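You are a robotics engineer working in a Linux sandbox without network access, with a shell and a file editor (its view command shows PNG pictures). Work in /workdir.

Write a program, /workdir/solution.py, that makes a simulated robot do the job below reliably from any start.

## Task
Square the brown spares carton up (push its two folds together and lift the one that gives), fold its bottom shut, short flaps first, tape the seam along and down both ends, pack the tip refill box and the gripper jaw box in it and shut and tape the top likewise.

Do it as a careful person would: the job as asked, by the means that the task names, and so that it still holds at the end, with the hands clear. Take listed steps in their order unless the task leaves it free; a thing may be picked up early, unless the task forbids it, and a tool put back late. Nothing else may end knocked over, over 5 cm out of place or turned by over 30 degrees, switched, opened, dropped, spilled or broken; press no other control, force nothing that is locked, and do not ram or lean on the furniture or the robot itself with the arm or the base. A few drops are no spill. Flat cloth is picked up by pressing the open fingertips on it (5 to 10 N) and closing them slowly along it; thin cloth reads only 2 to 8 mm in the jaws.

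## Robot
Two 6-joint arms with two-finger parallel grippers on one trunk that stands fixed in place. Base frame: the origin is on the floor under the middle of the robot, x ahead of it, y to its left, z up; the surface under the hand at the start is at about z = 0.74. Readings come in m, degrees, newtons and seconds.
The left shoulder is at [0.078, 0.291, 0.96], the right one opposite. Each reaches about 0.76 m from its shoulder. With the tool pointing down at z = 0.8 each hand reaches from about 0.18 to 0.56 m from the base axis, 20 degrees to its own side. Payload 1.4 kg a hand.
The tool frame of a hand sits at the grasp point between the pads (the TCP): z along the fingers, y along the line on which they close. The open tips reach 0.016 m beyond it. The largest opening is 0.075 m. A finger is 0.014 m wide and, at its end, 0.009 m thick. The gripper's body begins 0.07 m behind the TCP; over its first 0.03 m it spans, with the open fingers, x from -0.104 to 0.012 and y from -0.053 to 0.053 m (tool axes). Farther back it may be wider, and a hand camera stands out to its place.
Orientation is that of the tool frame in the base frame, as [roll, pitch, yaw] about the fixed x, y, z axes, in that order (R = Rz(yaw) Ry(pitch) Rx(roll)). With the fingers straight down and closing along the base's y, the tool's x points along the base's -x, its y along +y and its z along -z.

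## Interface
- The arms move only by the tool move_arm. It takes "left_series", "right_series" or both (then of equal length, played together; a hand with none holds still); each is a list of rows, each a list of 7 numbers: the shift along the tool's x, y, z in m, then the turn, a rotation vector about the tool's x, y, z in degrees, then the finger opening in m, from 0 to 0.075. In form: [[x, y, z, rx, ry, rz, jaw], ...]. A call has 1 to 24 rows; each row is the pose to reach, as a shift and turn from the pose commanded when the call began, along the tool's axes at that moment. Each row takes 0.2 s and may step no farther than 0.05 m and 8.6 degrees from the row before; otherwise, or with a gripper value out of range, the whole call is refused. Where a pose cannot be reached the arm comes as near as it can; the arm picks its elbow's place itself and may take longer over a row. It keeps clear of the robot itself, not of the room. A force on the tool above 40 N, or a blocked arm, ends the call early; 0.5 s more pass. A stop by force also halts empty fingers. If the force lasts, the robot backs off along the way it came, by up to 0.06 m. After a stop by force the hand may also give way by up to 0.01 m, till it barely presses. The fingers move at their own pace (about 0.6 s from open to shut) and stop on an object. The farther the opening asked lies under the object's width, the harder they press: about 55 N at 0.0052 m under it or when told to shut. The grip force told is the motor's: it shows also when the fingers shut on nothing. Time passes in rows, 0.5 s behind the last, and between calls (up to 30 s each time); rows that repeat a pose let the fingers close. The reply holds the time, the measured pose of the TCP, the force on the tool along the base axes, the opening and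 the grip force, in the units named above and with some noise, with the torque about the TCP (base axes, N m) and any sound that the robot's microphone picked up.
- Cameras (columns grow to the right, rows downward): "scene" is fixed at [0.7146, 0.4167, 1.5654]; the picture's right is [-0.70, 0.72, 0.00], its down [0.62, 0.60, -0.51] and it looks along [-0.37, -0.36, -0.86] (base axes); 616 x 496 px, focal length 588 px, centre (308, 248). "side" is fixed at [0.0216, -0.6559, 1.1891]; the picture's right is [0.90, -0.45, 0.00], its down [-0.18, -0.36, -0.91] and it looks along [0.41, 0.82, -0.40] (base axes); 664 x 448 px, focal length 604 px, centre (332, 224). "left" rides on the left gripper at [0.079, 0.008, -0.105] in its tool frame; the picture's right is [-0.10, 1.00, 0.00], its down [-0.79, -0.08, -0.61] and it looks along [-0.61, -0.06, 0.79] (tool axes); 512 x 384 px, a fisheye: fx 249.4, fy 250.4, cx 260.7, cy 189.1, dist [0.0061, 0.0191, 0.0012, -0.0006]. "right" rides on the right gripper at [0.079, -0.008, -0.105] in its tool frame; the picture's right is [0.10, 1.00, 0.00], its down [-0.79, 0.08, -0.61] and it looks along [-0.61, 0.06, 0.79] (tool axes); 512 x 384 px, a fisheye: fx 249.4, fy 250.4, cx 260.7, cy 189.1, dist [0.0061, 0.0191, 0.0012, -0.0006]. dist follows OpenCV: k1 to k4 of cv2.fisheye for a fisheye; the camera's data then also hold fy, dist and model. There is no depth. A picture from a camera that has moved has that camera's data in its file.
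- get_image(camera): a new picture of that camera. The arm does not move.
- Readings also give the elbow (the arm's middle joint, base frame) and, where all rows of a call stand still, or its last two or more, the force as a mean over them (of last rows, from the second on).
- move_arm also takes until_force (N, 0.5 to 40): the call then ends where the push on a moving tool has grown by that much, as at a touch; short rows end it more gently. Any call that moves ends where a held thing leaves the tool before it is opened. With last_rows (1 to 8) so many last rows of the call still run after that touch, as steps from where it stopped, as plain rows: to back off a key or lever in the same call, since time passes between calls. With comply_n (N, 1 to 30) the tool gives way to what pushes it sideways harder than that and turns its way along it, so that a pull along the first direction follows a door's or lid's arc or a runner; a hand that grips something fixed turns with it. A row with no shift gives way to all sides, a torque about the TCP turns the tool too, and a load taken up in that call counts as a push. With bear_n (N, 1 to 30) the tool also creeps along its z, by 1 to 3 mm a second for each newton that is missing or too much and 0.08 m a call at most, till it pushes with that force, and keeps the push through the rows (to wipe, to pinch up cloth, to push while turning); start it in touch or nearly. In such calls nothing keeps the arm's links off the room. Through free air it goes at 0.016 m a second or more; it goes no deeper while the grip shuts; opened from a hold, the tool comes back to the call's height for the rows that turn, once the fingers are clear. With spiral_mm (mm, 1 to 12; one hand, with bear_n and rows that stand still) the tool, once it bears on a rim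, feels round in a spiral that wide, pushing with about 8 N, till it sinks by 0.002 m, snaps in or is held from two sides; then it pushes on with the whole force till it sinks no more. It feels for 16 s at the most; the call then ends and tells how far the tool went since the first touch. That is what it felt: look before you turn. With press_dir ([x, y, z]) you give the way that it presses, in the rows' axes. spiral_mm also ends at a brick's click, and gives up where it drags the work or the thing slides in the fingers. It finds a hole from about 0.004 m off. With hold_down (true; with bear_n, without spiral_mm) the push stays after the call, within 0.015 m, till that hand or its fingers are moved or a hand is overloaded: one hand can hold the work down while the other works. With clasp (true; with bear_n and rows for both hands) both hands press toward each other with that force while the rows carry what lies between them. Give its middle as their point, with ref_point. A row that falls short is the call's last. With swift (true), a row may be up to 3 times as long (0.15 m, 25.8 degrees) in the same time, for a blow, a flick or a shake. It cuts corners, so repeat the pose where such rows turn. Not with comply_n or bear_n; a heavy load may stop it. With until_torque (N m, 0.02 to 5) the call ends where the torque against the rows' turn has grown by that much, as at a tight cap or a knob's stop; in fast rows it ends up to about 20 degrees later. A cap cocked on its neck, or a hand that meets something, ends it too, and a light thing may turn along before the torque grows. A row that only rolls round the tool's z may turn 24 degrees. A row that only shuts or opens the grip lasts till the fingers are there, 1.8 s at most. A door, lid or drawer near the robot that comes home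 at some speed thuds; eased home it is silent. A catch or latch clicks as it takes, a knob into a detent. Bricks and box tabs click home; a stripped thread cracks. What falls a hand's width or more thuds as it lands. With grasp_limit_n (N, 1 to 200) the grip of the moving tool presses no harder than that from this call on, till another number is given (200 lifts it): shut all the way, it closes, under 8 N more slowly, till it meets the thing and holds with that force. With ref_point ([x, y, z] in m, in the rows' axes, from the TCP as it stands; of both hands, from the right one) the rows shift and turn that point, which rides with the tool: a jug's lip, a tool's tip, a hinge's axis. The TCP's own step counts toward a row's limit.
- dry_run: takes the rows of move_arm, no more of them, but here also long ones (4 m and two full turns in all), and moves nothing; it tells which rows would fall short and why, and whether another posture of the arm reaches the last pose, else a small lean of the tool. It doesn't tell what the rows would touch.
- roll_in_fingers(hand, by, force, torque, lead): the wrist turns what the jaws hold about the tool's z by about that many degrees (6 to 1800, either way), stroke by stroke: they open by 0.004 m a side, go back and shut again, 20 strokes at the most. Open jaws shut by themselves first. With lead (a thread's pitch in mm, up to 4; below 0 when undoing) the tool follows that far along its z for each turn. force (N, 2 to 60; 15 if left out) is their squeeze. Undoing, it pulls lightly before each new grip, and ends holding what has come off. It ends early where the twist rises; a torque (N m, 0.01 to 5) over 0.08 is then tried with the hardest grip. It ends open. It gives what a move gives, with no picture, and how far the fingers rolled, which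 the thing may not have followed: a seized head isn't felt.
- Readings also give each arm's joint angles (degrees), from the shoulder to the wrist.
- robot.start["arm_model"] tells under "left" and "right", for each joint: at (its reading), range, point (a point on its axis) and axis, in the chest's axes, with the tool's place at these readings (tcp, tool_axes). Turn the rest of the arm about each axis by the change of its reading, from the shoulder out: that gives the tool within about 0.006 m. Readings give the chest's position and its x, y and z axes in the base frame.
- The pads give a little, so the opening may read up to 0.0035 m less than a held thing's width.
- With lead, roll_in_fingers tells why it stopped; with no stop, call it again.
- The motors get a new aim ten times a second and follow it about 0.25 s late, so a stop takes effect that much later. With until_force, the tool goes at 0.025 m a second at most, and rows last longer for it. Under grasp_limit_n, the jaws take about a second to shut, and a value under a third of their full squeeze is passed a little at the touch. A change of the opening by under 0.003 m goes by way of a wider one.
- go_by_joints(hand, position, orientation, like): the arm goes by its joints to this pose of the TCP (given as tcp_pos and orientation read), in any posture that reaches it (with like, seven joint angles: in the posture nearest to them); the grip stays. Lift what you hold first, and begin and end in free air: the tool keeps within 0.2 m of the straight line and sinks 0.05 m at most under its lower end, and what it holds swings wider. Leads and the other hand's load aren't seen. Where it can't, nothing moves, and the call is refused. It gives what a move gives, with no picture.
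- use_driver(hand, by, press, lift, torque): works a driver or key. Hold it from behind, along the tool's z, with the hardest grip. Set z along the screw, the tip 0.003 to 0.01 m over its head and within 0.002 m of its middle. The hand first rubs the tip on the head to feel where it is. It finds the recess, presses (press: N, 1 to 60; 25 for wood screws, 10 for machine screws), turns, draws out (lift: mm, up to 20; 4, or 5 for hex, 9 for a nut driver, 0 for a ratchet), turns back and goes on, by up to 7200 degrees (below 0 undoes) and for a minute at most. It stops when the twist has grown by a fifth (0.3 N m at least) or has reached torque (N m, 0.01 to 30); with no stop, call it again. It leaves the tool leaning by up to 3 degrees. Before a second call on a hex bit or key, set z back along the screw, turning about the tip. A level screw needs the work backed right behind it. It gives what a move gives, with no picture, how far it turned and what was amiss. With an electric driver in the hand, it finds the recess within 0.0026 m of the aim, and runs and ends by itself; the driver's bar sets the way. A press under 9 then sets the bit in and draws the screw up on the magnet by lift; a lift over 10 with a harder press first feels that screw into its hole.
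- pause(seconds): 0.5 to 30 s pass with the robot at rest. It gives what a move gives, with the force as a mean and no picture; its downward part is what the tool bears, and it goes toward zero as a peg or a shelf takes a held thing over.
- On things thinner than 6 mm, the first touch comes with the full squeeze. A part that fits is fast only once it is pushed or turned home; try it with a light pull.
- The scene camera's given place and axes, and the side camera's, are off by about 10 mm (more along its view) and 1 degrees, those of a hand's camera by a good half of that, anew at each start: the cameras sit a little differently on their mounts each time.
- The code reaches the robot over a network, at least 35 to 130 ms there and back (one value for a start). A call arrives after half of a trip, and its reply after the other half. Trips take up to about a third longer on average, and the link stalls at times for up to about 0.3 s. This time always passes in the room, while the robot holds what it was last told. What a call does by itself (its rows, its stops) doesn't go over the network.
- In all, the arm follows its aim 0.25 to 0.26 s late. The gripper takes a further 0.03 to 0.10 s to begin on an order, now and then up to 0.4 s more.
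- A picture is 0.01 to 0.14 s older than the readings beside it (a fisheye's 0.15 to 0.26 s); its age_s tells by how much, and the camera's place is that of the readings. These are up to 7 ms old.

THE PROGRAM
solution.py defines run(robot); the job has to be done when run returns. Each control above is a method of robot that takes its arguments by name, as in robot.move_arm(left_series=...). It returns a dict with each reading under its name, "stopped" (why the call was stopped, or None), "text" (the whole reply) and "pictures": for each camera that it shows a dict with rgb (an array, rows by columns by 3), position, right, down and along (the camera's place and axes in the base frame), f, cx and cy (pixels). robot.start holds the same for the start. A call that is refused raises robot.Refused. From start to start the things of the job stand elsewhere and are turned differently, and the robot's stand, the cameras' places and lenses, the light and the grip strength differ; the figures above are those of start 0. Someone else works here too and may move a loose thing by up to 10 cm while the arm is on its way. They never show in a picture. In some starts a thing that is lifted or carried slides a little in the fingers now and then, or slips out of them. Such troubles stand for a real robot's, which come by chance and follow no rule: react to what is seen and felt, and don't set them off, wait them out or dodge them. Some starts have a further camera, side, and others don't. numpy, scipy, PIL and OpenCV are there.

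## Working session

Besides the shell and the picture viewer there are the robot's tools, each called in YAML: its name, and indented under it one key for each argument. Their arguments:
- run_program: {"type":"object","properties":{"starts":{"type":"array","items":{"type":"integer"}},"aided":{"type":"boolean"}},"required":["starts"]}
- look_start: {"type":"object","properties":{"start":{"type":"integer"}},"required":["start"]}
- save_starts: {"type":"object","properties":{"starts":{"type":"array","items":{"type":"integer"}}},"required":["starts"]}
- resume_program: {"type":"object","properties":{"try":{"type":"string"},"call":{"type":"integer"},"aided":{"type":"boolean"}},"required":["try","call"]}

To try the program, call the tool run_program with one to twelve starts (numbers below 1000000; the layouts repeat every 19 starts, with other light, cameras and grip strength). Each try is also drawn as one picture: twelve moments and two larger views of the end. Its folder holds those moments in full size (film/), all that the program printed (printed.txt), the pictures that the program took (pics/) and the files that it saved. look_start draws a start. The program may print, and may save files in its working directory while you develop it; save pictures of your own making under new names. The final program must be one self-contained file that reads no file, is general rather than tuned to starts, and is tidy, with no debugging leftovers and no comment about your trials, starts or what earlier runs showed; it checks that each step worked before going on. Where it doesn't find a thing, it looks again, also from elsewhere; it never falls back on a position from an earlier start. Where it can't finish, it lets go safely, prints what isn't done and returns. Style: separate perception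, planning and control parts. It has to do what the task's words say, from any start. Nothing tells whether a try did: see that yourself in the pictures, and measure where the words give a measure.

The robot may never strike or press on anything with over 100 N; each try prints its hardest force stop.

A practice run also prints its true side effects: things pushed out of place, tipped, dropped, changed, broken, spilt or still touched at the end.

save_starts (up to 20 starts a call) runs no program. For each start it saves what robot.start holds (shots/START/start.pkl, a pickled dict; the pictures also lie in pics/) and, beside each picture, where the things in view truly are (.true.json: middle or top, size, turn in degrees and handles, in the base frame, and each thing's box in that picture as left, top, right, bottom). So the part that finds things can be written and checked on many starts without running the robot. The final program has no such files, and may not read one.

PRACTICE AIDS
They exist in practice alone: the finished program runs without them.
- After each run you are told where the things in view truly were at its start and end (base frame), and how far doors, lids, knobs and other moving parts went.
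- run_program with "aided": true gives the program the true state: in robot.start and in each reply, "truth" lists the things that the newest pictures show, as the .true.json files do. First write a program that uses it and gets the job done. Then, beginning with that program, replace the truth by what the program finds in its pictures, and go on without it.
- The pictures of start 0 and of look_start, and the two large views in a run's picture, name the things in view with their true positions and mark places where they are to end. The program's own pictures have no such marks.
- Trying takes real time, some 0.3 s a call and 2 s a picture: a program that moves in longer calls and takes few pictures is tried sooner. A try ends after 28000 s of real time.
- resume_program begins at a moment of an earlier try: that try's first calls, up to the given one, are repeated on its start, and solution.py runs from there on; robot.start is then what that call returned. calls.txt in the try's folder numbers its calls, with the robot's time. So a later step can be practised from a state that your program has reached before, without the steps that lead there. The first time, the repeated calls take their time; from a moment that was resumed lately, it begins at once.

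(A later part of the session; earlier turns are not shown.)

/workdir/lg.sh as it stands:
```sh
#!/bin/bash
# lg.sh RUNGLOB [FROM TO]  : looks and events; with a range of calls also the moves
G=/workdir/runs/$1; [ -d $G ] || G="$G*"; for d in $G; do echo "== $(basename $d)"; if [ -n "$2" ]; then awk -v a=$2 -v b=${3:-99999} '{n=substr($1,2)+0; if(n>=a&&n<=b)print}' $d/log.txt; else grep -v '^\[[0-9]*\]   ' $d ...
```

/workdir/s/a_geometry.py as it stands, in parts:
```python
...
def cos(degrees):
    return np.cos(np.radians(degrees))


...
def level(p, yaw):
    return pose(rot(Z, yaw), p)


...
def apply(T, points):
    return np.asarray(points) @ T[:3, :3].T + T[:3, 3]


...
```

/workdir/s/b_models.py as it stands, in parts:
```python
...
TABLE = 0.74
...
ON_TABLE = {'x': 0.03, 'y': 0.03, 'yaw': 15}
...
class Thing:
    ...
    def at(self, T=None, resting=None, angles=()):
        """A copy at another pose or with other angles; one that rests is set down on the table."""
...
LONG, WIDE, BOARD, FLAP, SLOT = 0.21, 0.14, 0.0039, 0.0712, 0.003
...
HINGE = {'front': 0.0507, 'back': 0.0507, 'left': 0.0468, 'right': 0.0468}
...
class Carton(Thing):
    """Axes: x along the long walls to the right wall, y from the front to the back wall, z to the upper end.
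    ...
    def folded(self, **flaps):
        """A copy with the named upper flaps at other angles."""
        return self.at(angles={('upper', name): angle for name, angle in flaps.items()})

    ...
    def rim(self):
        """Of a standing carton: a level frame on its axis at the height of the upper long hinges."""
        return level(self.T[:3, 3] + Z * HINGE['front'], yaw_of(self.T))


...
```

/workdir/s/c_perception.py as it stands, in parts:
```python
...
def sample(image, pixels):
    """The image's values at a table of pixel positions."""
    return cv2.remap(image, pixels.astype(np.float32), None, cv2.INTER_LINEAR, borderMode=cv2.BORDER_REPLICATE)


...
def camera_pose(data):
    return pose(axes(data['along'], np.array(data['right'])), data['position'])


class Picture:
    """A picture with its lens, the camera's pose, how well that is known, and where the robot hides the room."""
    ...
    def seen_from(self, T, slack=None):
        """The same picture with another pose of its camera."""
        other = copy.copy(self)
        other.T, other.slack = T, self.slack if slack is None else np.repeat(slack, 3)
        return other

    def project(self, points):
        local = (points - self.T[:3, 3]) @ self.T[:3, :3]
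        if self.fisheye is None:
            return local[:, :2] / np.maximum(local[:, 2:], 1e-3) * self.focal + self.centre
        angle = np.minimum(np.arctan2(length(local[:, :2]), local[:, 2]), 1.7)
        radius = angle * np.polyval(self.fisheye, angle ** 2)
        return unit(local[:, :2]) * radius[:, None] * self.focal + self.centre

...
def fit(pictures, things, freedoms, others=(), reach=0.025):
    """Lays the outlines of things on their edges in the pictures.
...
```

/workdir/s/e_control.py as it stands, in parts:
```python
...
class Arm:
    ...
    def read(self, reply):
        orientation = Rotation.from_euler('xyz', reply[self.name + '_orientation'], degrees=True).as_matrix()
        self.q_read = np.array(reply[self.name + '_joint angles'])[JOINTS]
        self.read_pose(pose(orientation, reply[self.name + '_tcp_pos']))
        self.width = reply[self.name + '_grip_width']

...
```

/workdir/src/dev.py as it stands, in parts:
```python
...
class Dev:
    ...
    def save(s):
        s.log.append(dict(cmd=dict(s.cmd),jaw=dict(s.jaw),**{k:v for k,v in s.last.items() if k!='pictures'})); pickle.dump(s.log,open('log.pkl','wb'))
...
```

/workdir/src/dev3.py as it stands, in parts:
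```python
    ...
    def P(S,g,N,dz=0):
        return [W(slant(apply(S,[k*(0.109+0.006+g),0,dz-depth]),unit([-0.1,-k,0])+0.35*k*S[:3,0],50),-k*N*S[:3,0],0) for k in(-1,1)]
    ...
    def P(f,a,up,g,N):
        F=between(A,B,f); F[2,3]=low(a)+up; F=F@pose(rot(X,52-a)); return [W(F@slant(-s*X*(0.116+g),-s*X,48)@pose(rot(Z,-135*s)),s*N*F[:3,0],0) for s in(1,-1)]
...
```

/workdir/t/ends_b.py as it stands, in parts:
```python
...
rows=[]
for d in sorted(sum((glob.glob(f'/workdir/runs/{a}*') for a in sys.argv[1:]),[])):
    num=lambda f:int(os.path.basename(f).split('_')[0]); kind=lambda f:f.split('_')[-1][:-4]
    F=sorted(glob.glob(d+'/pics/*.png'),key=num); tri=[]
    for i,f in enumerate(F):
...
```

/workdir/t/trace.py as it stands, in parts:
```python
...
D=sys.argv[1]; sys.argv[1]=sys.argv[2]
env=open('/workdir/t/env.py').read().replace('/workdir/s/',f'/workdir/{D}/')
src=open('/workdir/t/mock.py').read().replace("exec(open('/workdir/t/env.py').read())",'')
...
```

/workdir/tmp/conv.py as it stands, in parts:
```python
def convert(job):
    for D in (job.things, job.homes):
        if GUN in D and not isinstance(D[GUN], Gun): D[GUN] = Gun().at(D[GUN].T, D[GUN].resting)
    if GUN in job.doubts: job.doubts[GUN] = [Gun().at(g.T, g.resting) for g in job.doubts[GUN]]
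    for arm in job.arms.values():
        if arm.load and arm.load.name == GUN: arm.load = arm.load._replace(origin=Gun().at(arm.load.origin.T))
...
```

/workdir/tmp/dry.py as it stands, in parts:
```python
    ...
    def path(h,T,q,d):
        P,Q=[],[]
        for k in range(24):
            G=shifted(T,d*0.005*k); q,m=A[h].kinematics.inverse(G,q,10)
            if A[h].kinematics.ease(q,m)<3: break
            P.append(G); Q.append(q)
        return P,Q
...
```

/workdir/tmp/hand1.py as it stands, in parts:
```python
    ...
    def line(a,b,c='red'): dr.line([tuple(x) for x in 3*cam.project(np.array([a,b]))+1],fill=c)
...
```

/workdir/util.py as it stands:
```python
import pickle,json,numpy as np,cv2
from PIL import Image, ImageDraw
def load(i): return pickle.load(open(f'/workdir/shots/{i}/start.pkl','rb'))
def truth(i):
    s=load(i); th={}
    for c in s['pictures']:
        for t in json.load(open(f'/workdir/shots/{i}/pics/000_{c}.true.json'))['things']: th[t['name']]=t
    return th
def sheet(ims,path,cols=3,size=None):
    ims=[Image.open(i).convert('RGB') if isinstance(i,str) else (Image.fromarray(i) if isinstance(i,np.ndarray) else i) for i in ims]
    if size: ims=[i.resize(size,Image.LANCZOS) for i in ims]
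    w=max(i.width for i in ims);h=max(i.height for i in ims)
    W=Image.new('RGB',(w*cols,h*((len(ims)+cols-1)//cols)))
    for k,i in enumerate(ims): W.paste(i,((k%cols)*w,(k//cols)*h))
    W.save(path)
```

View /workdir/tmp/a.png

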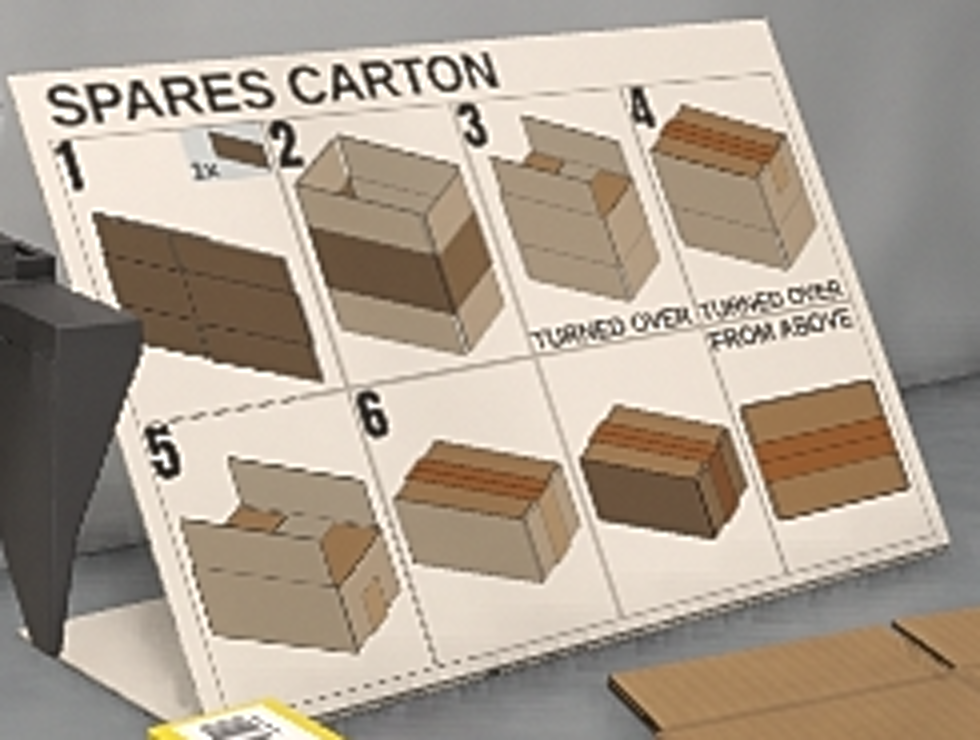

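```bash
cd /workdir && cat t/env.py; sed -n 1014,1050p solution.py; sed -n 842,884p solution.py; sed -n 1055,1067p solution.py; cat runs/087_start75/pics/731_scene.json | head -c 600; ls runs/087_start75/pics | sed -n '/^73/p' | tr '\n' ' '
```

```text
import re,sys,glob,pickle,time,json,os; sys.path.insert(0,'/workdir')
for f in sorted(glob.glob('/workdir/s/[a-z]_*.py')): exec(compile(open(f).read(),f,'exec'))
from util import load,truth,sheet
from PIL import Image
np.set_printoptions(precision=1,suppress=True,linewidth=190)
S0=load(0); K={h:Kinematics(S0['arm_model'][h],np.array(S0['chest position'])) for h in HANDS}
def robot_spheres(r): return np.vstack([K[h].spheres(np.array(r[h+'_joint angles'])[JOINTS],r[h+'_grip_width']) for h in HANDS])
def overlay(p,rgb,things,scale=1,all=False):
    im=cv2.resize(rgb,None,fx=scale,fy=scale,interpolation=cv2.INTER_CUBIC)
    for t in things:
        n,o,c=outline(p,t,[x for x in things if x is not t]); M=marks_of(t)
        if all:
            for q in p.project(M): cv2.circle(im,tuple(np.round((q+.5)*scale-.5).astype(int)),0,(0,255,255),-1)
        if len(n)<1: continue
        m,_=find_edges(p,M[n],o,c,3)
        for q,k in zip(p.project(M[n]),m): cv2.circle(im,tuple(np.round((q+.5)*scale-.5).astype(int)),1,(0,255,0) if abs(k)<1.5 else (255,0,0),-1)
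    return im
def true_things(t):
    out={}
    if 'brown spares carton' in t:
        c=t['brown spares carton']; yaw=c['yaw']; yaw=wrapped(yaw+90,180)-90
        if 'brown spares carton right wall' in t: d=np.subtract(t['brown spares carton right wall']['centre'],c['centre']); yaw=np.degrees(np.arctan2(d[1],d[0]))
        out['carton']=Carton().at(level(c['centre'],yaw)@pose(p=[0.07,0,0])@LYING)
    for n,s,c in(('tip refill box',(0.135,0.052,0.042),'yellow'),('gripper jaw box',(0.125,0.05,0.036),'blue')):
        if n in t: out[n]=Box(n,s,c).at(level(t[n]['centre'],t[n]['yaw']))
    if 'blue tape gun' in t: g=t['blue tape gun']; out['tape gun']=Gun().at(level(g['centre'],g['yaw']+82)@pose(p=[-0.031,-0.147,0]))
    if 'leaflet' in t: out['leaflet']=leaflet().at(level(t['leaflet']['centre'],t['leaflet']['yaw']))
    return out

G1=np.ones(3,np.float32)
def err(a,b): d=a.T[:3,3]-b.T[:3,3]; return f"{1000*d[0]:.0f},{1000*d[1]:.0f},{wrapped(yaw_of(a.T)-yaw_of(b.T),a.period):.0f}"
class Loader(pickle.Unpickler):
    def persistent_load(s,n): return globals().get(n)
def ld(run,name): return Loader(open(glob.glob(f'/workdir/runs/{run}*/{name}.pkl')[0],'rb')).load()
def look(run,n):
    D=ld(run,f'look{n:03d}'); D["P"]=[Picture(*a[:4],list(np.reshape(a[4],(-1,3))) if len(a)>4 else ()) for a in D["pictures"]]; return D
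def mm(v): return np.round(1000*np.asarray(v)).astype(int)
def show(D,things=None,gain=1.3,crop=(100,400,100,500)):
    things=things or [D['thing']]; r=fit(D['P'],things[:1],[things[0].freedoms()],D['others']); ims=[]
    for p,T in zip(D['P'],r.cameras):
        p=copy.copy(p); p.T=T; im=overlay(p,np.clip(p.rgb*gain,0,255).astype(np.uint8),list(r.things)+things[1:]+list(D['others']))
        if im.shape[0]>400: a,b,c,d=crop; im=cv2.resize(im[a:b,c:d],(512,384))
        ims.append(im)
    while len(ims)%3 and len(ims)>3: ims.append(ims[0]*0)
    Image.fromarray(np.vstack([np.hstack(ims[i:i+3]) for i in range(0,len(ims),3)])).save('/workdir/tmp/a.png'); return r
class Cameras:
    """Takes pictures, each with the best knowledge of where its camera stands."""

    def __init__(self, robot, arms):
        self.robot, self.arms = robot, arms
        self.told = {name: camera_pose(robot.start['pictures'][name]) for name in ('scene', *HANDS)}
        self.told.update({hand: inv(arm.reading) @ self.told[hand] for hand, arm in arms.items()})
        self.mounts, self.gains = dict(self.told), dict.fromkeys(self.told, ())
        self.slack = {'scene': SCENE_SLACK, **dict.fromkeys(HANDS, (0.012, 2.5))}

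    def take(self, name):
        """A picture; one from a hand is taken again as long as that hand sways."""
        arm = self.arms.get(name)
        for _ in range(5):
            data = self.robot.get_image(camera=name)['pictures'][name]
            if not arm:
                break
            before = arm.reading
            arm.read_pose(camera_pose(data) @ inv(self.told[name]))
            if np.less(apart(before, arm.reading), (0.002, 0.6)).all():
                break
        T = self.mounts[name]
        robot = np.vstack([each.kinematics.spheres(each.q, each.width) for each in self.arms.values()])
        picture = Picture(data, arm.T @ T if arm else T, self.slack[name], robot, self.gains[name])
        self.gains[name] = picture.all_gains
        return picture

    def sight_fingers(self, hand, pictures):
        """In the median of many pictures the room blurs away and the fingers stay."""
        data = {**pictures[0].data, 'rgb': np.median([p.data['rgb'] * p.gains for p in pictures], axis=0)}
        nothing = np.array([[0, 0, -9, 0]])
        return sight_fingers(Picture(data, self.mounts[hand], (0.007, 0.5), nothing), hand)

    def adopt(self, mounts, sighted):
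        self.mounts = mounts
        self.slack.update({name: (0.0015, 0.12) if name == 'scene' else (0.002, 0.5) for name in sighted})

def locate(pictures, guesses, others, region=None, turn=180):
    """Finds a thing in the pictures, at one of the guessed poses or else anywhere in a region.

    Gives the thing as it fits best and a verdict: 'seen', 'hidden' if the pictures can't tell, or 'lost';
    or, with the verdict 'glimpsed', a place in the region that deserves a better look.
    """
    def merit(result):
        """Of fits that look alike, the first is preferred, and then the nearest to a guess of the same posture."""
        T = result.things[0].T
        way = min(length((T - guess.T)[:3, 3]) + length((T - guess.T)[2, :3]) for guess in guesses)
        return 2 * result.found[0] - result.expected[0] - 100 * min(way, 0.5) + 15 * (result is results[0])

    def share(result):
        return result.found[0] / max(result.expected[0], 1)

    def try_out(places):
        results.extend(fit(pictures, [place], [place.freedoms()], others) for place in places)

    def in_doubt():
        best = max(results, key=merit)
        return region is not None and (share(best) < 0.75 or best.found[0] < 25)

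    results = []
    try_out(guesses)
    if in_doubt():
        for guess in guesses:
            yaws = np.arange(-min(turn, guess.period / 2), min(turn, guess.period / 2), 6.0)
            try_out(search(pictures, guess, others, region, yaws))
    if in_doubt() and isinstance(guesses[0], Gun) and len(guesses) > 1:
        try_out(search_postures(pictures, guesses[0], others))
        try_out(max(results, key=merit).things)
    best = max(results, key=merit)
    sharp = best.scatter < max(0.009, 2 * min(picture.slack[0] for picture in pictures))
    if best.found[0] >= 25 and share(best) >= best.things[0].plainness and sharp:
        if isinstance(best.things[0], Carton):
            aligned = list(map(Picture.seen_from, pictures, best.cameras))
            return with_short_flaps(aligned, best.things[0], guesses, others), 'seen'
        return best.things[0], 'seen'
    if region is not None and best.found[0] >= 15 and share(best) > 0.4:
        return best.things[0], 'glimpsed'
    return guesses[0], 'lost' if results[0].expected[0] >= 25 and share(results[0]) < guesses[0].plainness else 'hidden'



WORK_AREA = np.array([(0.2, -0.28), (0.6, -0.335), (0.6, 0.325), (0.2, 0.29)])    # the hands sweep it low
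TABLE_EDGE = 0.25                           # the table begins no farther ahead than this
PARKING = ((0.22, 0.7), (-0.65, 0.55))      # where things may be set aside
UNSEEN = [(block(0.4, 1.0, 0.58), pose(p=[0.73, 0, TABLE])), (block(0.9, 2.0, 0.14), pose(p=[0.6, 0, TABLE]))]
FLAT_PLACE = level([0.368, 0.06, TABLE], -90)
FOLDING_PLACE = level([0.355, 0, TABLE], -90)
TAPING_PLACES = [level([x, -0.035, TABLE], yaw) for x, yaw in ((0.42, -33), (0.41, -34), (0.405, -37))]
SWINGING_PLACE = level([0.5, -0.605, TABLE], 56) @ pose(rot(Y, 180))     # of a gun that lies on its wrong face
AT_WALL = LONG / 2 + BOARD + ROLLER         # how far along the seam the gun's roller is when it is on a short wall
RELAXED = np.array([0, 10, 110, 30, 90, 0.0])
SIGHT_LINE = rot(Y, 20)                     # turns the line that a hand's camera sees best along onto the tool's z
CAMERA = np.array([0.079, 0, -0.105])
{"position": [0.0357, 0.7486, 1.9672], "right": [-0.8989, -0.4381, 0.0], "down": [-0.3725, 0.7643, -0.5264], "along": [0.2306, -0.4732, -0.8502], "f": 681.4, "cx": 308.0, "cy": 248.0, "age_s": 0.043}731_scene.json 731_scene.png 732_left.json 732_left.png 733_right.json 733_right.png 
```

```bash
cd /workdir && sed -n 1562,1798p solution.py
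```

```text
# ======================================================================================================
# Control
# ======================================================================================================

STIFFNESS = np.array([75.0, 85, 80, 10, 12, 10])            # N m for each radian
FRICTION = np.array([0.35, 1.1, 1.0, 1.35, 1.15, 1.35])     # how far each joint trails its command
BACKLASH = np.array([0.15, 0, 0, 0.5, 0.35, 0.65])          # how far each joint trails its reading
SETTLED = np.array([0.17, 0.2, 0.2, 0.4, 0.4, 0.9])
ROW_TIME, ROW_SHIFT, ROW_TURN, ROWS = 0.2, 0.047, 8.2, 24

Load = namedtuple('Load', 'name grasp grip origin')


class Interrupted(Exception):
    """A motion was stopped, or something isn't as expected; the step may be tried again."""


class Arm:
    """What is known of one arm. Commands lead the aim by what the soft joints lose to friction and load."""

    def __init__(self, name, start):
        self.name = name
        self.kinematics = Kinematics(start['arm_model'][name], np.array(start['chest position']))
        self.offsets, self.load = np.zeros(6), None
        self.read(start)
        self.jaw = JAW_OPEN
        self.forget_command()

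    def read(self, reply):
        orientation = Rotation.from_euler('xyz', reply[self.name + '_orientation'], degrees=True).as_matrix()
        self.q_read = np.array(reply[self.name + '_joint angles'])[JOINTS]
        self.read_pose(pose(orientation, reply[self.name + '_tcp_pos']))
        self.width = reply[self.name + '_grip_width']

    def read_pose(self, T):
        self.reading, self.q_read = T, self.kinematics.inverse(T, self.q_read, 3)[0]

    @property
    def q(self):
        return self.q_read + self.offsets - BACKLASH * self.ways

    @property
    def T(self):
        return self.kinematics.forward(self.q)

    def forget_command(self):
        """After a stop the robot's commanded pose is the one that it reads."""
        self.ways, self.wrench, self.trim = np.zeros((3, 6))
        self.commanded, self.aim, self.q_aim = self.reading, self.T, self.q

    def set_offsets(self, offsets):
        self.q_aim, self.offsets = self.q_aim + offsets - self.offsets, offsets
        self.aim = self.kinematics.forward(self.q_aim)

    def spheres(self, q, whole=False):
        """The arm's spheres in a posture, with those of what it holds."""
        spheres = self.kinematics.spheres(q, self.jaw)[:None if whole else -UPPER_ARM]
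        if self.load is None:
            return spheres
        held = placed_spheres(self.kinematics.forward(q) @ inv(self.load.grasp), self.load.grip.spheres)
        return np.vstack([spheres, held])

    def command_for(self, T, wrench):
        """Takes a new aim and gives the pose to command for it."""
        q = self.kinematics.inverse(T, self.q_aim)[0]
        self.ways = np.clip(self.ways + (q - self.q_aim) / 0.4, -1, 1)
        self.q_aim, self.aim, self.wrench = q, T, wrench
        if self.load is not None:
            lever = apply(T @ inv(self.load.grasp), self.load.grip.balance) - T[:3, 3]
            wrench = wrench + np.r_[Z, np.cross(lever, Z)] * self.load.grip.weight
        lead = np.degrees(self.kinematics.jacobian(q)[1].T @ wrench / STIFFNESS) + (FRICTION + BACKLASH) * self.ways
        q = q - self.offsets + lead + self.trim
        return self.kinematics.forward(np.clip(q, self.kinematics.low + 2, self.kinematics.high - 2))

    def series(self, rows):
        """The rows of move_arm for some pairs of a pose to command and an opening."""
        return [[*untwist(inv(self.commanded) @ T).tolist(), float(np.clip(jaw, 0, JAW_OPEN))] for T, jaw in rows]

    def nudge(self):
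        """The pose to command so that the joints make up what they miss; one that turns back is led gently."""
        miss = self.q_aim - self.q
        way = np.where(abs(miss) > SETTLED, np.sign(miss), 0)
        turned_back = np.where(way, -0.45 * FRICTION * way, self.trim)
        self.trim = np.where(way * self.ways > 0.9, self.trim + 0.8 * miss, turned_back)
        self.ways = np.where(way, way, self.ways)
        return self.command_for(self.aim, self.wrench)

    def emptied(self):
        """Whether the load has left the fingers."""
        return self.load is not None and self.width < self.load.grip.width / 2

    def error(self):
        """How far the fingertips are from their aim."""
        return apply(self.T, 0.014 * Z) - apply(self.aim, 0.014 * Z)


class Rig:
    """Moves both arms through aims."""

    def __init__(self, robot):
        self.robot, self.sounds, self.adrift, self.chance = robot, '', set(), np.random.default_rng(0)
        self.arms = {hand: Arm(hand, robot.start) for hand in HANDS}

    def _take(self, reply):
        self.sounds += str(reply.get('heard', ''))
        for arm in self.arms.values():
            arm.read(reply)

    def heard(self):
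        """The sounds since this was last asked."""
        sounds, self.sounds = self.sounds, ''
        return sounds

    def move(self, left=None, right=None, speed=0.15, turn=None, rows=1, hold=0, by_joints=False, **options):
        """Takes each hand through its poses or aims in step with the other; every leg lasts so many rows or more."""
        paths = {hand: list(map(as_aim, path if isinstance(path, list) else [path]))
                 for hand, path in zip(HANDS, (left, right)) if path is not None}
        turn = turn or np.clip(40 * speed, 2, 6)
        plan = {hand: [] for hand in paths}
        for i in range(max(map(len, paths.values()))):
            legs = {hand: self._leg(self.arms[hand], path[min(i, len(path) - 1)], by_joints)
                    for hand, path in paths.items()}
            count = max(rows, *(int(np.ceil(max(shift / speed / ROW_TIME, bend / turn, change / 4) - 0.01))
                                for _, shift, bend, change in legs.values()))
            for hand, (along, *_) in legs.items():
                arm = self.arms[hand]
                plan[hand] += [(arm.command_for(*along(k / count)), arm.jaw) for k in range(1, count + 1)]
        self._play({hand: steps + steps[-1:] * hold for hand, steps in plan.items()}, **options)
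        for arm in self.arms.values():
            if arm.emptied():
                raise Interrupted(f'the {arm.load.name} slipped from the fingers')

    def move_both(self, pairs, **options):
        self.move(*map(list, zip(*pairs)), **options)

    @staticmethod
    def _leg(arm, aim, by_joints):
        """A function that gives pose and wrench on the way to an aim; that way's length, turn and change of force."""
        start, first, q = arm.aim, arm.wrench, arm.q_aim
        end = start if aim.T is None else aim.T
        last = np.r_[aim.force, np.cross(end[:3, :3] @ aim.at, aim.force)]
        shift, bend = apart(start, end)
        swing = arm.kinematics.solve(end, q)[0] - q if by_joints else np.zeros(6)
        if aim.jaw is not None:
            arm.jaw = aim.jaw
        if shift > 0.004 or bend > 2:
            arm.trim = np.zeros(6)

        def along(share):
            T = arm.kinematics.forward(q + swing * share) if by_joints and share < 1 else between(start, end, share)
            return T, first + (last - first) * share

        return along, shift, max(bend, abs(swing).max()), length((last - first)[:3])

    def _play(self, plan, **options):
        rows, before = {hand: [] for hand in plan}, {hand: self.arms[hand].commanded for hand in plan}
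        for steps in zip(*plan.values()):
            spans = [apart(before[hand], T) for hand, (T, _) in zip(plan, steps)]
            count = int(max(max(shift / ROW_SHIFT, bend / ROW_TURN) for shift, bend in spans)) + 1
            for hand, (T, jaw) in zip(plan, steps):
                rows[hand] += [(between(before[hand], T, k / count), jaw) for k in range(1, count + 1)]
                before[hand] = T
        for first in range(0, max(map(len, rows.values())), ROWS):
            parts = {hand: rows[hand][first:first + ROWS] for hand in rows}
            try:
                reply = self.robot.move_arm(**{hand + '_series': self.arms[hand].series(part)
                                               for hand, part in parts.items()}, **options)
            except self.robot.Refused as refusal:
                return self._ended_early(list(plan), f'refused: {refusal}')
            for hand, part in parts.items():
                self.arms[hand].commanded = part[-1][0]
            self._take(reply)
            if reply['stopped'] or 'out of reach' in reply['text']:
                return self._ended_early(list(plan), reply['stopped'])

    def _ended_early(self, hands, stop):
        """Goes on from where the hands are, which is only roughly what is commanded, if they all but got to their aims.

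        A loaded arm at rest lags so far that the robot may take it for blocked.
        """
        miss = max(length(self.arms[hand].error()) for hand in hands)
        lagging = stop and 'blocked;' in stop and not any(arm.wrench.any() for arm in self.arms.values())
        for hand in HANDS if stop else hands:
            self.arms[hand].forget_command()
            self.adrift.add(hand)
        if 'now the measured one' not in (stop or ''):
            self.anchor()
        if miss > (0.025 if lagging else 0.015) or stop and not lagging:
            raise Interrupted(stop or 'a pose was out of reach')

    def anchor(self):
        """Where a commanded pose is in doubt, commands the hand's aim outright."""
        for arm in map(self.arms.get, sorted(self.adrift)):
            T = arm.command_for(arm.aim, arm.wrench)
            orientation = Rotation.from_matrix(T[:3, :3]).as_euler('xyz', degrees=True)
            try:
                self._take(self.robot.go_by_joints(hand=arm.name, position=T[:3, 3].tolist(),
                                                   orientation=orientation.tolist(),
                                                   like=np.insert(arm.q_read, 2, 0).tolist()))
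            except self.robot.Refused:
                continue
            arm.commanded = T
            self.adrift.remove(arm.name)

    def settle(self, *hands):
        """Nudges free hands till they are within 2 mm of their aims."""
        for _ in range(3):
            plan = {arm.name: [(arm.nudge(), arm.jaw)] for arm in map(self.arms.get, hands)
                    if length(arm.error()) > 0.002}
            if plan:
                self._play(plan)

    def travel(self, space, left=None, right=None):
        """Takes the hands to their aims through free air, one after the other."""
        goals = {hand: as_aim(aim) for hand, aim in zip(HANDS, (left, right)) if aim is not None}
        goals = {hand: aim for hand, aim in goals.items()
                 if aim.jaw is not None or not np.allclose(aim.T, self.arms[hand].aim)}
        self.anchor()
        while goals:
            routes = {}
            for hand, aim in goals.items():
                arm = self.arms[hand]
                arm.jaw = arm.jaw if aim.jaw is None else aim.jaw
                routes[hand] = route(arm, self.arms[OTHER[hand]], aim.T, space, self.chance)
                if routes[hand][0] <= 0:
                    break
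            hand = min(routes, key=lambda name: routes[name][0])
            del goals[hand]
            self.move(**{hand: routes[hand][1]}, speed=0.15 if self.arms[hand].load else 0.2, by_joints=True,
                      hold=int(not goals))
        self.adrift.update(hand for hand, aim in zip(HANDS, (left, right))
                           if aim is not None and length(self.arms[hand].error()) > 0.016)
        self.anchor()

    def pause(self, seconds):
        self._take(self.robot.pause(seconds=seconds))
```

```bash
cd /workdir && export OMP_NUM_THREADS=1 && cat > t/tails.py <<'E'
# python3 t/tails.py RUN.. : unrolled strips (from the check pictures) with a 10 mm scale, and tail lengths -> tmp/a.png
exec(open('/workdir/t/env.py').read())
from multiprocessing import Pool
num=lambda f:int(os.path.basename(f).split('_')[0]); kind=lambda f:f.split('_')[-1][:-4]
def groups_of(d):
    F=sorted(glob.glob(d+'/pics/*.png'),key=num); tri=[]
    for i,f in enumerate(F):
        if kind(f)!='scene' or num(f)<250: continue
        g={}
        for x in F[i+1:]:
            if kind(x)=='scene': break
            g[kind(x)]=x
        if 'left' not in g or 'right' not in g: continue
        J={k:json.load(open(v[:-4]+'.json')) for k,v in g.items()}; P={k:np.array(j['position']) for k,j in J.items()}
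        if all(0.92<p[2]<1.09 and abs(p[1])>0.19 for p in P.values()) and P['right'][0]-P['left'][0]>0.1 and all(abs(J[k]['along'][2])<0.5 for k in J):
            tri.append((num(f),f,g['left'],g['right']))
    G=[]
    for t in tri:
        if G and t[0]-G[-1][-1][0]<12: G[-1].append(t)
        else: G.append([t])
    return G
def pic(f,slack):
    D=json.load(open(f[:-4]+'.json')); D['rgb']=np.array(Image.open(f).convert('RGB'))
    return Picture(D,camera_pose(D),slack,np.array([[0,0,-9,0.]]))
def one(job):
    d,g,top=job; C=Carton(); C.angles={k:(90. if top else 0.) for k in C.angles}; C.angles['wall']=90.
    C=C.folded(front=90,back=90,left=90,right=90); z=TABLE+HINGE['front']+(BOARD if top else FLAP)
    out=[]
    for side,fs in ((-1,[t[2] for t in g]),(1,[t[3] for t in g])):
        best=None
        for f in fs:
            p=pic(f,(0.02,3))
            for x,y,yaw in ((0.42,-0.03,-33),(0.405,-0.035,-37),(0.435,-0.03,-32)):
                c=C.at(level([x,y,z],yaw)); r=fit([p],[c],[{**ON_TABLE,'wall':3}],[]); r=fit([p.seen_from(r.cameras[0])],r.things,[{**ON_TABLE,'wall':3}],[],0.008)
                m=2*r.found[0]-r.expected[0]
                if best is None or m>best[0]: best=(m,p.seen_from(r.cameras[0]),r.things[0])
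        m,p,c=best; rim=c.rim()
        s=np.arange(-0.03,0.075,0.0005); a=np.arange(-0.05,0.05,0.0005); A,S=np.meshgrid(a,s)
        W=apply(rim,np.stack([side*(0.109+np.minimum(S,0))+A*cos(c.angles['wall']),A,BOARD-np.maximum(S,0)],-1).reshape(-1,3))
        im=sample(p.rgb,p.project(W).reshape(*S.shape,2)); im=np.clip(im*150/np.median(im[80:,:,0]),0,255).astype(np.uint8)
        L=np.log(sample(p.rgb,p.project(W).reshape(*S.shape,2))); c1=L[...,0]-L[...,2]
        im=np.ascontiguousarray(im[:,30:170])
        for k in range(0,75,10): cv2.line(im,(0,60+2*k),(8 if k%50 else 18,60+2*k),(255,255,255),1)
        out.append(im)
    im=np.hstack(out); cv2.putText(im,d.split('start')[-1]+(' top' if top else ' bottom'),(3,14),0,0.5,(0,0,160),2); return cv2.copyMakeBorder(cv2.resize(im,(196,147),interpolation=cv2.INTER_AREA),0,3,0,3,0)
jobs=[]
for d in sorted(sum((glob.glob(f'/workdir/runs/{a}*') for a in sys.argv[1:]),[])):
    G=groups_of(d)
    if G: jobs+=[(d,G[0],False),(d,G[-1],True)]
with Pool(4) as P: ims=P.map(one,jobs)
while len(ims)%8 and len(ims)>8: ims.append(ims[0]*0)
Image.fromarray(np.vstack([np.hstack(ims[i:i+8]) for i in range(0,len(ims),8)])).save('/workdir/tmp/a.png')
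E
nproc; time python3 t/tails.py 085 086 087
```

```text
1
real	1m27.156s
user	2m20.953s
sys	0m1.101s
```

View /workdir/tmp/a.png

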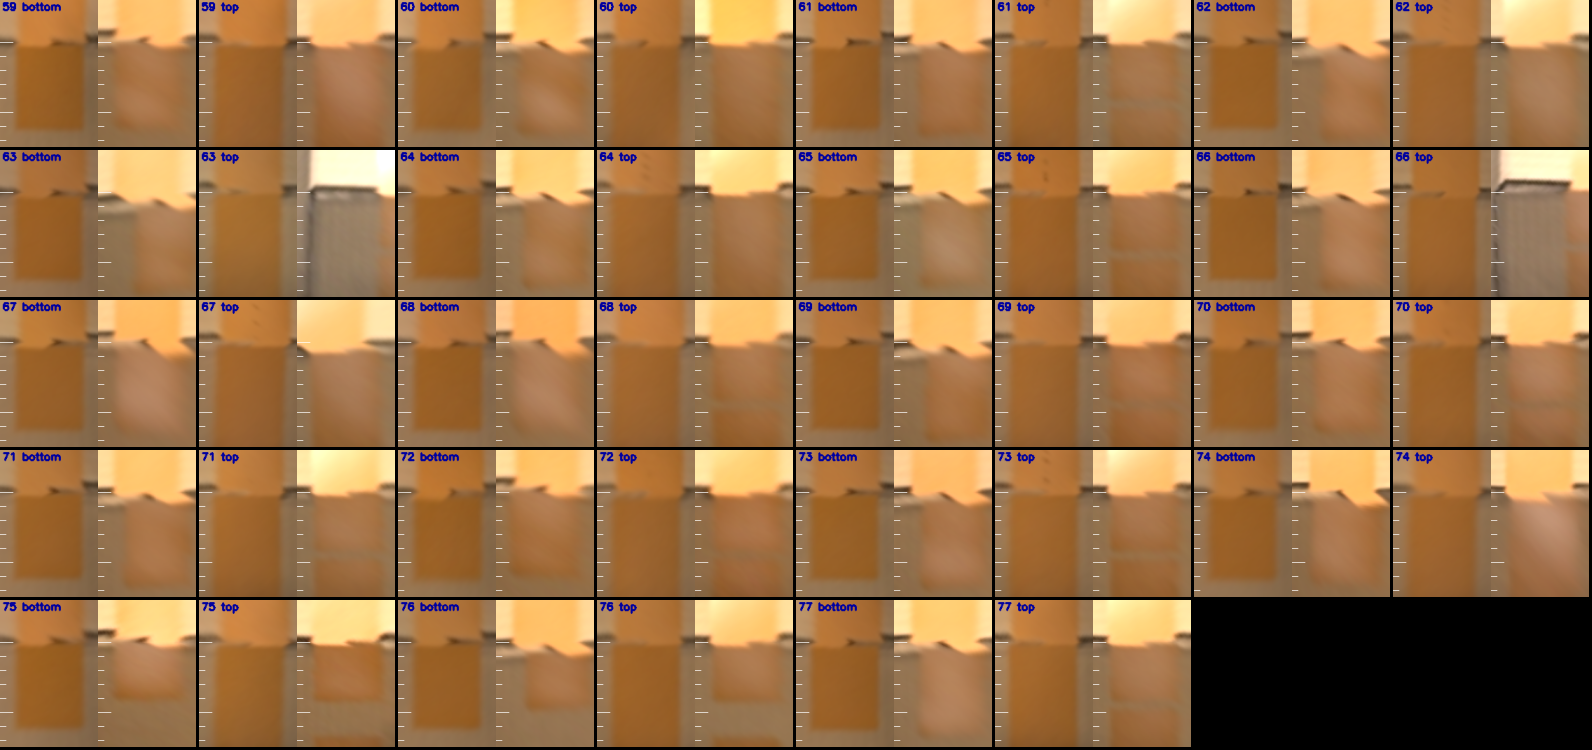

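```bash
cd /workdir
cp -r s s_bak18; cp solution.py final18.py; cat dev.py | head -120; sed -n 417,455p solution.py; sed -n 1088,1106p solution.py; sed -n 1232,1237p solution.py; sed -n 2393,2398p solution.py
```

```text
# ---- DEV ----
import pickle, sys, time, glob, os, re
np.set_printoptions(precision=1, suppress=True, linewidth=200)
LOG = open('log.txt', 'w')
def where():
    f, out = sys._getframe(1), []
    while f:
        if isinstance(f.f_locals.get('self'), Workplace) and f.f_code.co_name not in ('attempt', '<lambda>', 'find_', '<listcomp>'):
            out.append(f'{f.f_code.co_name}:{f.f_lineno - JOB0}')
        f = f.f_back
    return '<'.join(out[:2])
def log(*a, loud=False):
    print(f'[{SPY.n}]', *a, file=LOG, flush=True)
    if loud: print(f'[{SPY.n}]', *a)
def mm(v): return np.round(1000 * np.asarray(v)).astype(int)
class Spy:
    def __init__(s, robot):
        s.robot, s.start, s.Refused, s.n, s.t, s.truth, s.job, s.looks = robot, robot.start, robot.Refused, 0, robot.start['t'], {}, None, 0
        s.last, s.moved = robot.start, 0
    def __getattr__(s, name):
        def call(**kw):
            s.n += 1
            r = getattr(s.robot, name)(**kw); s.t = r.get('t', s.t)
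            for t in r.get('truth', ()): s.truth[t['name'].replace('brown spares carton', 'c').strip()] = dict(t, n=s.n)
            if name != 'get_image': s.last = r; s.moved = s.n
            return r
        return call
def true_thing(thing):
    t = {k: v for k, v in SPY.truth.items() if v['n'] >= SPY.moved}
    if thing.name == CARTON:
        best = None
        if thing.angles['wall'] < 5 and 'c' in t: return thing.laid(level(t['c']['centre'], wrapped(t['c']['yaw'] + 90, 180) - 90), 2)
        for flip in (0, 1):
            nm = lambda w: FACING[w] if flip else w
            ends = dict(zip(ENDS, ('top', 'bottom') if flip else ('bottom', 'top'))); A = {}
            for w in ('left', 'right', 'back'):
                if f'c {w} wall' in t: A['wall'] = t[f'c {w} wall']['now'] if (w != 'back') != flip else 180 - t[f'c {w} wall']['now']
            names = []
            for w in ('front', 'back', 'left', 'right'):
                names.append('c' if nm(w) == 'front' else f'c {nm(w)} wall')
                for e in ENDS:
                    names.append(f'c {nm(w)} {ends[e]} flap')
                    if names[-1] in t: A[e, w] = t[names[-1]]['now']
            c = thing.at(np.eye(4), False, A); pairs = [(T[:3, 3], t[n]['centre']) for (_, T), n in zip(c.solids(), names) if n in t]
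            if len(pairs) < 4: return None
            P, Q = map(np.array, zip(*pairs)); R = Rotation.align_vectors(Q - Q.mean(0), P - P.mean(0))[0].as_matrix()
            c = c.at(pose(R, Q.mean(0) - R @ P.mean(0)))
            if best is None or apart(c.T, thing.T)[1] < apart(best.T, thing.T)[1]: best = c
        return best
    g = t.get('blue tape gun' if thing.name == GUN else thing.name)
    if g is None: return None
    if thing.name == GUN:
        a = thing.T[:3, :3] @ [-0.03, 0.09, 0]; b = np.array(g['handles'][0]) - g['centre']
        R = Rotation.align_vectors([unit(b)], [unit(a)])[0].as_matrix() @ thing.T[:3, :3]
        return thing.at(pose(R, np.array(g['centre']) - R @ [0.031, 0.147, 0]), False)
    if thing.name == LEAFLET: return thing.at(level(g['centre'], g['yaw']))
    return thing.at(level(g['centre'], yaw_of(thing.T) + wrapped(g['yaw'] - yaw_of(thing.T), 180)), False)
def tell(t):
    s = f'{mm(t.T[:3, 3])} y{yaw_of(t.T):.0f}'
    if t.name == CARTON:
        s += f" up{t.T[2, 2]:.1f} w{t.angles['wall']:.0f} " + ' '.join(','.join(f'{t.angles[e, w]:.0f}' for w in WALLS) for e in ENDS)
    return s
class Keeper(pickle.Pickler):
    def persistent_id(s, o):
        if o is SPY: return 'SPY'
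        if isinstance(o, type) and globals().get(o.__name__) is o and o.__module__ == Job.__module__: return o.__name__
class Loader(pickle.Unpickler):
    def persistent_load(s, n): return globals()[n]
def keep(name, o):
    with open(name, 'wb') as f: Keeper(f).dump(o)
_init = Picture.__init__
def init(self, *a): _init(self, *a); self.args = a
Picture.__init__ = init
_locate = locate
def locate(pictures, guesses, others, *a):
    t0 = time.process_time(); thing, verdict = _locate(pictures, guesses, others, *a); t0 = time.process_time() - t0
    true = true_thing(thing); r = LASTFIT.get(id(thing)); SPY.looks += 1; LASTFIT.clear()
    keep(f'look{SPY.looks:03d}.pkl', dict(pictures=[p.args for p in pictures], guesses=guesses, others=others, more=a, thing=thing, true=true, where=where(), truth=SPY.truth))
    s = f'L{SPY.looks} {where()} {thing.name} {verdict} ' + (f'{r.found[0]:.0f}/{r.expected[0]:.0f} s{min(99, 1000 * r.scatter):.1f} ' if r else '') + f'{t0:.0f}s {tell(thing)}'
    if true:
        true = true.at(getattr(SPY.job, 'bias', np.eye(4)) @ true.T, False)
        s += f' err {mm((thing.T - true.T)[:3, 3])} {apart(thing.T, true.T)[1]:.1f}' + (' true' + tell(true).split(' up')[1][4:] if thing.name == CARTON and true.angles['wall'] > 5 else '')
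    log(s); return thing, verdict
LASTFIT = {}; _fit = fit
def fit(*a, **k):
    r = _fit(*a, **k); LASTFIT[id(r.things[0])] = r; return r
_calibrate = calibrate
def calibrate(kin, mounts, sightings, carton):
    r = _calibrate(kin, mounts, sightings, carton); true = true_thing(r[2]); keep('calib.pkl', (mounts, sightings, carton, true))
    if true: SPY.job.bias = r[2].T @ inv(true.T)
    log('calib', ''.join(s.camera[0].upper() if s.q is None else s.camera[0] for s in sightings), *r[0].values(), *[untwist(inv(mounts[k]) @ r[1][k]) * [1e3, 1e3, 1e3, 1, 1, 1] for k in mounts], 'err', true and mm((r[2].T - true.T)[:3, 3]))
    return r
MOVES = []
_play = Rig._play
def play(self, plan, **k):
    try: _play(self, plan, **k)
    finally:
        x = [l for l in SPY.last['text'].split('\n') if not l.startswith(('left_', 'right_', 'chest', 't:', 'left joints', 'right joints', 'stop'))]
        log(' ', where(), *[f"{h[0]} e{mm(a.error())} w{1000 * a.width:.0f} F{np.round(SPY.last[h + '_ft_force']).astype(int)}" for h in plan for a in [self.arms[h]]], *x, truth_now())
        w = where().split(':')[0]
        MOVES.extend(dict(n=SPY.n, h=h, w=where(), q=a.q, aim=a.q_aim, ways=a.ways, trim=a.trim, wrench=a.wrench, load=a.load and a.load.name, F=SPY.last[h + '_ft_force'], rows=len(plan[h])) for h in plan for a in [self.arms[h]])
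        if w in globals().get('WATCH', {}):
            for cam in WATCH[w]:
                try: cv2.imwrite(f'w{SPY.n:04d}_{cam}.jpg', SPY.robot.get_image(camera=cam)['pictures'][cam]['rgb'][..., ::-1]); SPY.n += 1
                except Exception: pass
def truth_now():
    if CARTON not in SPY.job.things: return ''
    t = true_thing(SPY.job.things[CARTON].at(resting=False, angles={'wall': max(6, SPY.job.things[CARTON].angles['wall'])}))
    if t is None: return ''
    T = getattr(SPY.job, 'bias', np.eye(4)) @ t.T
    s = f"| {mm(T[:3, 3])} y{yaw_of(T):.0f} r{np.degrees(np.arctan2(T[2, 1], T[2, 2])):.0f} p{np.degrees(np.arcsin(T[2, 0])):.0f} w{t.angles['wall']:.0f} " + ','.join(f"{t.angles['upper', w]:.0f}" for w in WALLS)
    same, SPY.told = s == SPY.__dict__.get('told', ''), s
    return '' if same else s
Rig._play = play
_route = route
def route(*a, **k):
    r = _route(*a, **k)
    if r[0] > 0.005: log('route lack', a[0].name, mm(r[0]), where())
class Gun(Thing):
    """Axes: the origin in the roller, x to the side where the tape trails, y to the handle, z along the roller."""

    def __init__(self):
        frame = Solid([(-0.02, -0.095), (-0.005, -0.095), (0.03, 0), (0.025, 0.095), (-0.03, 0.095)], 0.001, None)
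        super().__init__('tape gun', [
            (disc(0.054, 0.0495, 'tape'), pose(p=[0.044, 0.113, 0])),
            (disc(0.037, 0.002, 'blue'), pose(p=[0.044, 0.113, 0.026])),
            (block(0.131, 0.0195, 0.0285, 'blue'), pose(axes(Z, HANDLE_WAY), HANDLE)),
            (block(0.044, 0.06, 0.058), pose(p=[0.008, 0.016, 0])),
            (block(0.03, 0.03, 0.048), pose(p=[0.02, 0.06, 0])),
            (frame, pose(p=[0.02, 0.09, -0.028]))],
            grip=Grip(0.022, 200, 4.3, np.array([0.035, 0.125, 0]), GUN_SPHERES))

    def lies_flat(self):
        """Whether it lies on the table on either face; on the wrong one it slopes a little."""
        return self.resting and abs(self.T[2, 2]) > 0.99

    @property
    def plainness(self):
        return 0.6 if self.lies_flat() else 0.7

    def bulk(self):
        roll, *_, (_, frame) = self.solids()
        return [roll, (block(0.07, 0.224, 0.002), frame)]

    def turned_over(self):
        """A copy that lies on its other face, with the handle where it was."""
        return self.at(self.T @ pose(rot(HANDLE_WAY, 180), HANDLE) @ pose(p=-HANDLE), resting=True)

    def fallen(self):
        flat, = super().fallen()
        return [flat, flat.turned_over()]


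def leaflet():
    """A printed sheet that leans back on its stand. Axes: x along its foot, y to its back."""
    return Thing('leaflet', [(block(0.42, 0.306, 0.002, 'paper'), pose(rot(X, 60), [0, -0.02, 0.1325])),
                             (block(0.40, 0.08, 0.18), pose(p=[0, 0.055, 0.09]))], level(NONE, -90))
class Space:
    """The boxes that an arm has to keep off."""

    def __init__(self, solids):
        self.solids, solids = solids, [*solids, *ROBOT_STAND, TABLE_TOP]
        self.R = np.array([T[:3, :3] for _, T in solids])
        self.p = np.array([T[:3, 3] for _, T in solids])
        self.half = np.array([solid.half for solid, _ in solids])

    def gaps(self, spheres):
        """For each box, how far the nearest of the spheres is from it."""
        beyond = abs((spheres[None, :, :3] - self.p[:, None]) @ self.R) - self.half[:, None]
        return (length(np.maximum(beyond, 0)) + np.minimum(beyond.max(axis=2), 0) - spheres[:, 3]).min(axis=1)


def gap_between(these, those):
    """How far the spheres of two arms are apart, beyond what the robot itself keeps between them."""
    return (length(these[:, None, :3] - those[None, :, :3]) - these[:, 3:] - those[:, 3]).min() - 0.035

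def gun_grasp(tilt=12, turn=0, along=0.0, roll=0):
    """The tool's pose in the gun's axes: on the handle close behind the roll, leaning back from it."""
    R = rot(HANDLE_WAY, roll) @ axes(-Z * cos(tilt) - HANDLE_WAY * sin(tilt), -HANDLE_WAY) @ rot(Z, turn)
    return pose(R, HANDLE + (along - 0.041) * HANDLE_WAY - (0.004 - 0.003 * cos(roll)) * Z)


    def on_seam(self, along, height, lean, forward=0.0, upward=0.0):
        """The right hand's aim for a place of the gun's roller and a force on it."""
        rim, grasp = self.carton.rim(), self.arms['right'].load.grasp
        force = upward * Z - forward * rim[:3, 0]
        return Aim(gun_on_seam(rim, along, height, lean) @ grasp, force, at=inv(grasp)[:3, 3])
```

```bash
cd /workdir && f=runs/084_start56/log.txt; grep -n -E "rip" $f | head -4 | cut -c1-200; n=$(grep -n -m1 "rip" $f | cut -d: -f1); grep -n -E "heard|rip" $f | head -8 | cut -c1-260; cat lgs.sh; cat build.sh
```

```text
40:[68] L7 find:71<survey:132 gripper jaw box seen 179/212 s2.4 4s [ 516 -374  758] y94 err [-6 -5  0] 0.7
42:[70]   go:147<grip:153 l e[-3 -1  1] w75 F[-3 -1  0] | [394 -69 746] y-99 r90 p-0 w2 0,0,0,0
43:[71]   go:147<grip:153 r e[-4  2  0] w75 F[1 1 0] 
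44:[74] L8 confirm:84<grip:154 tip refill box seen 102/106 s2.9 0s [475 362 761] y-119 err [-3  2  0] 0.6
40:[68] L7 find:71<survey:132 gripper jaw box seen 179/212 s2.4 4s [ 516 -374  758] y94 err [-6 -5  0] 0.7
42:[70]   go:147<grip:153 l e[-3 -1  1] w75 F[-3 -1  0] | [394 -69 746] y-99 r90 p-0 w2 0,0,0,0
43:[71]   go:147<grip:153 r e[-4  2  0] w75 F[1 1 0] 
44:[74] L8 confirm:84<grip:154 tip refill box seen 102/106 s2.9 0s [475 362 761] y-119 err [-3  2  0] 0.6
45:[75]   grip:156<pick:166 l e[-1 -2 -1] w75 F[0 1 1] | [394 -69 746] y-99 r90 p-0 w2 0,-0,0,0
46:[76]   grip:159<pick:166 l e[-1 -1 -1] w75 F[-2  0  0] 
47:[77]   grip:159<pick:166 l e[-3  0  0] w75 F[-3 -1  0] 
48:[78]   grip:159<pick:166 l e[0 2 0] w75 F[-2 -1  0] 
#!/bin/bash
W=600 /workdir/lg.sh "$@" | sed 's/<[a-z_]*:[0-9]*//; s/hand out of reach, approached as far as the arm can: row [0-9, ]*(row/OOR(/g; s/the arm would meet the//g; s/; the commanded pose is now.*//; s/ 0,0,0,0 0,0,0,0//' | cut -c1-${C:-170}
#!/bin/bash
# ./build.sh [dev files...] -> solution.py
cd /workdir; cat s/[a-z]_*.py "$@" > solution.py
if [ -n "$1" ]; then echo "JOB0 = $(cat s/[a-e]_*.py | wc -l)" >> solution.py; fi
```

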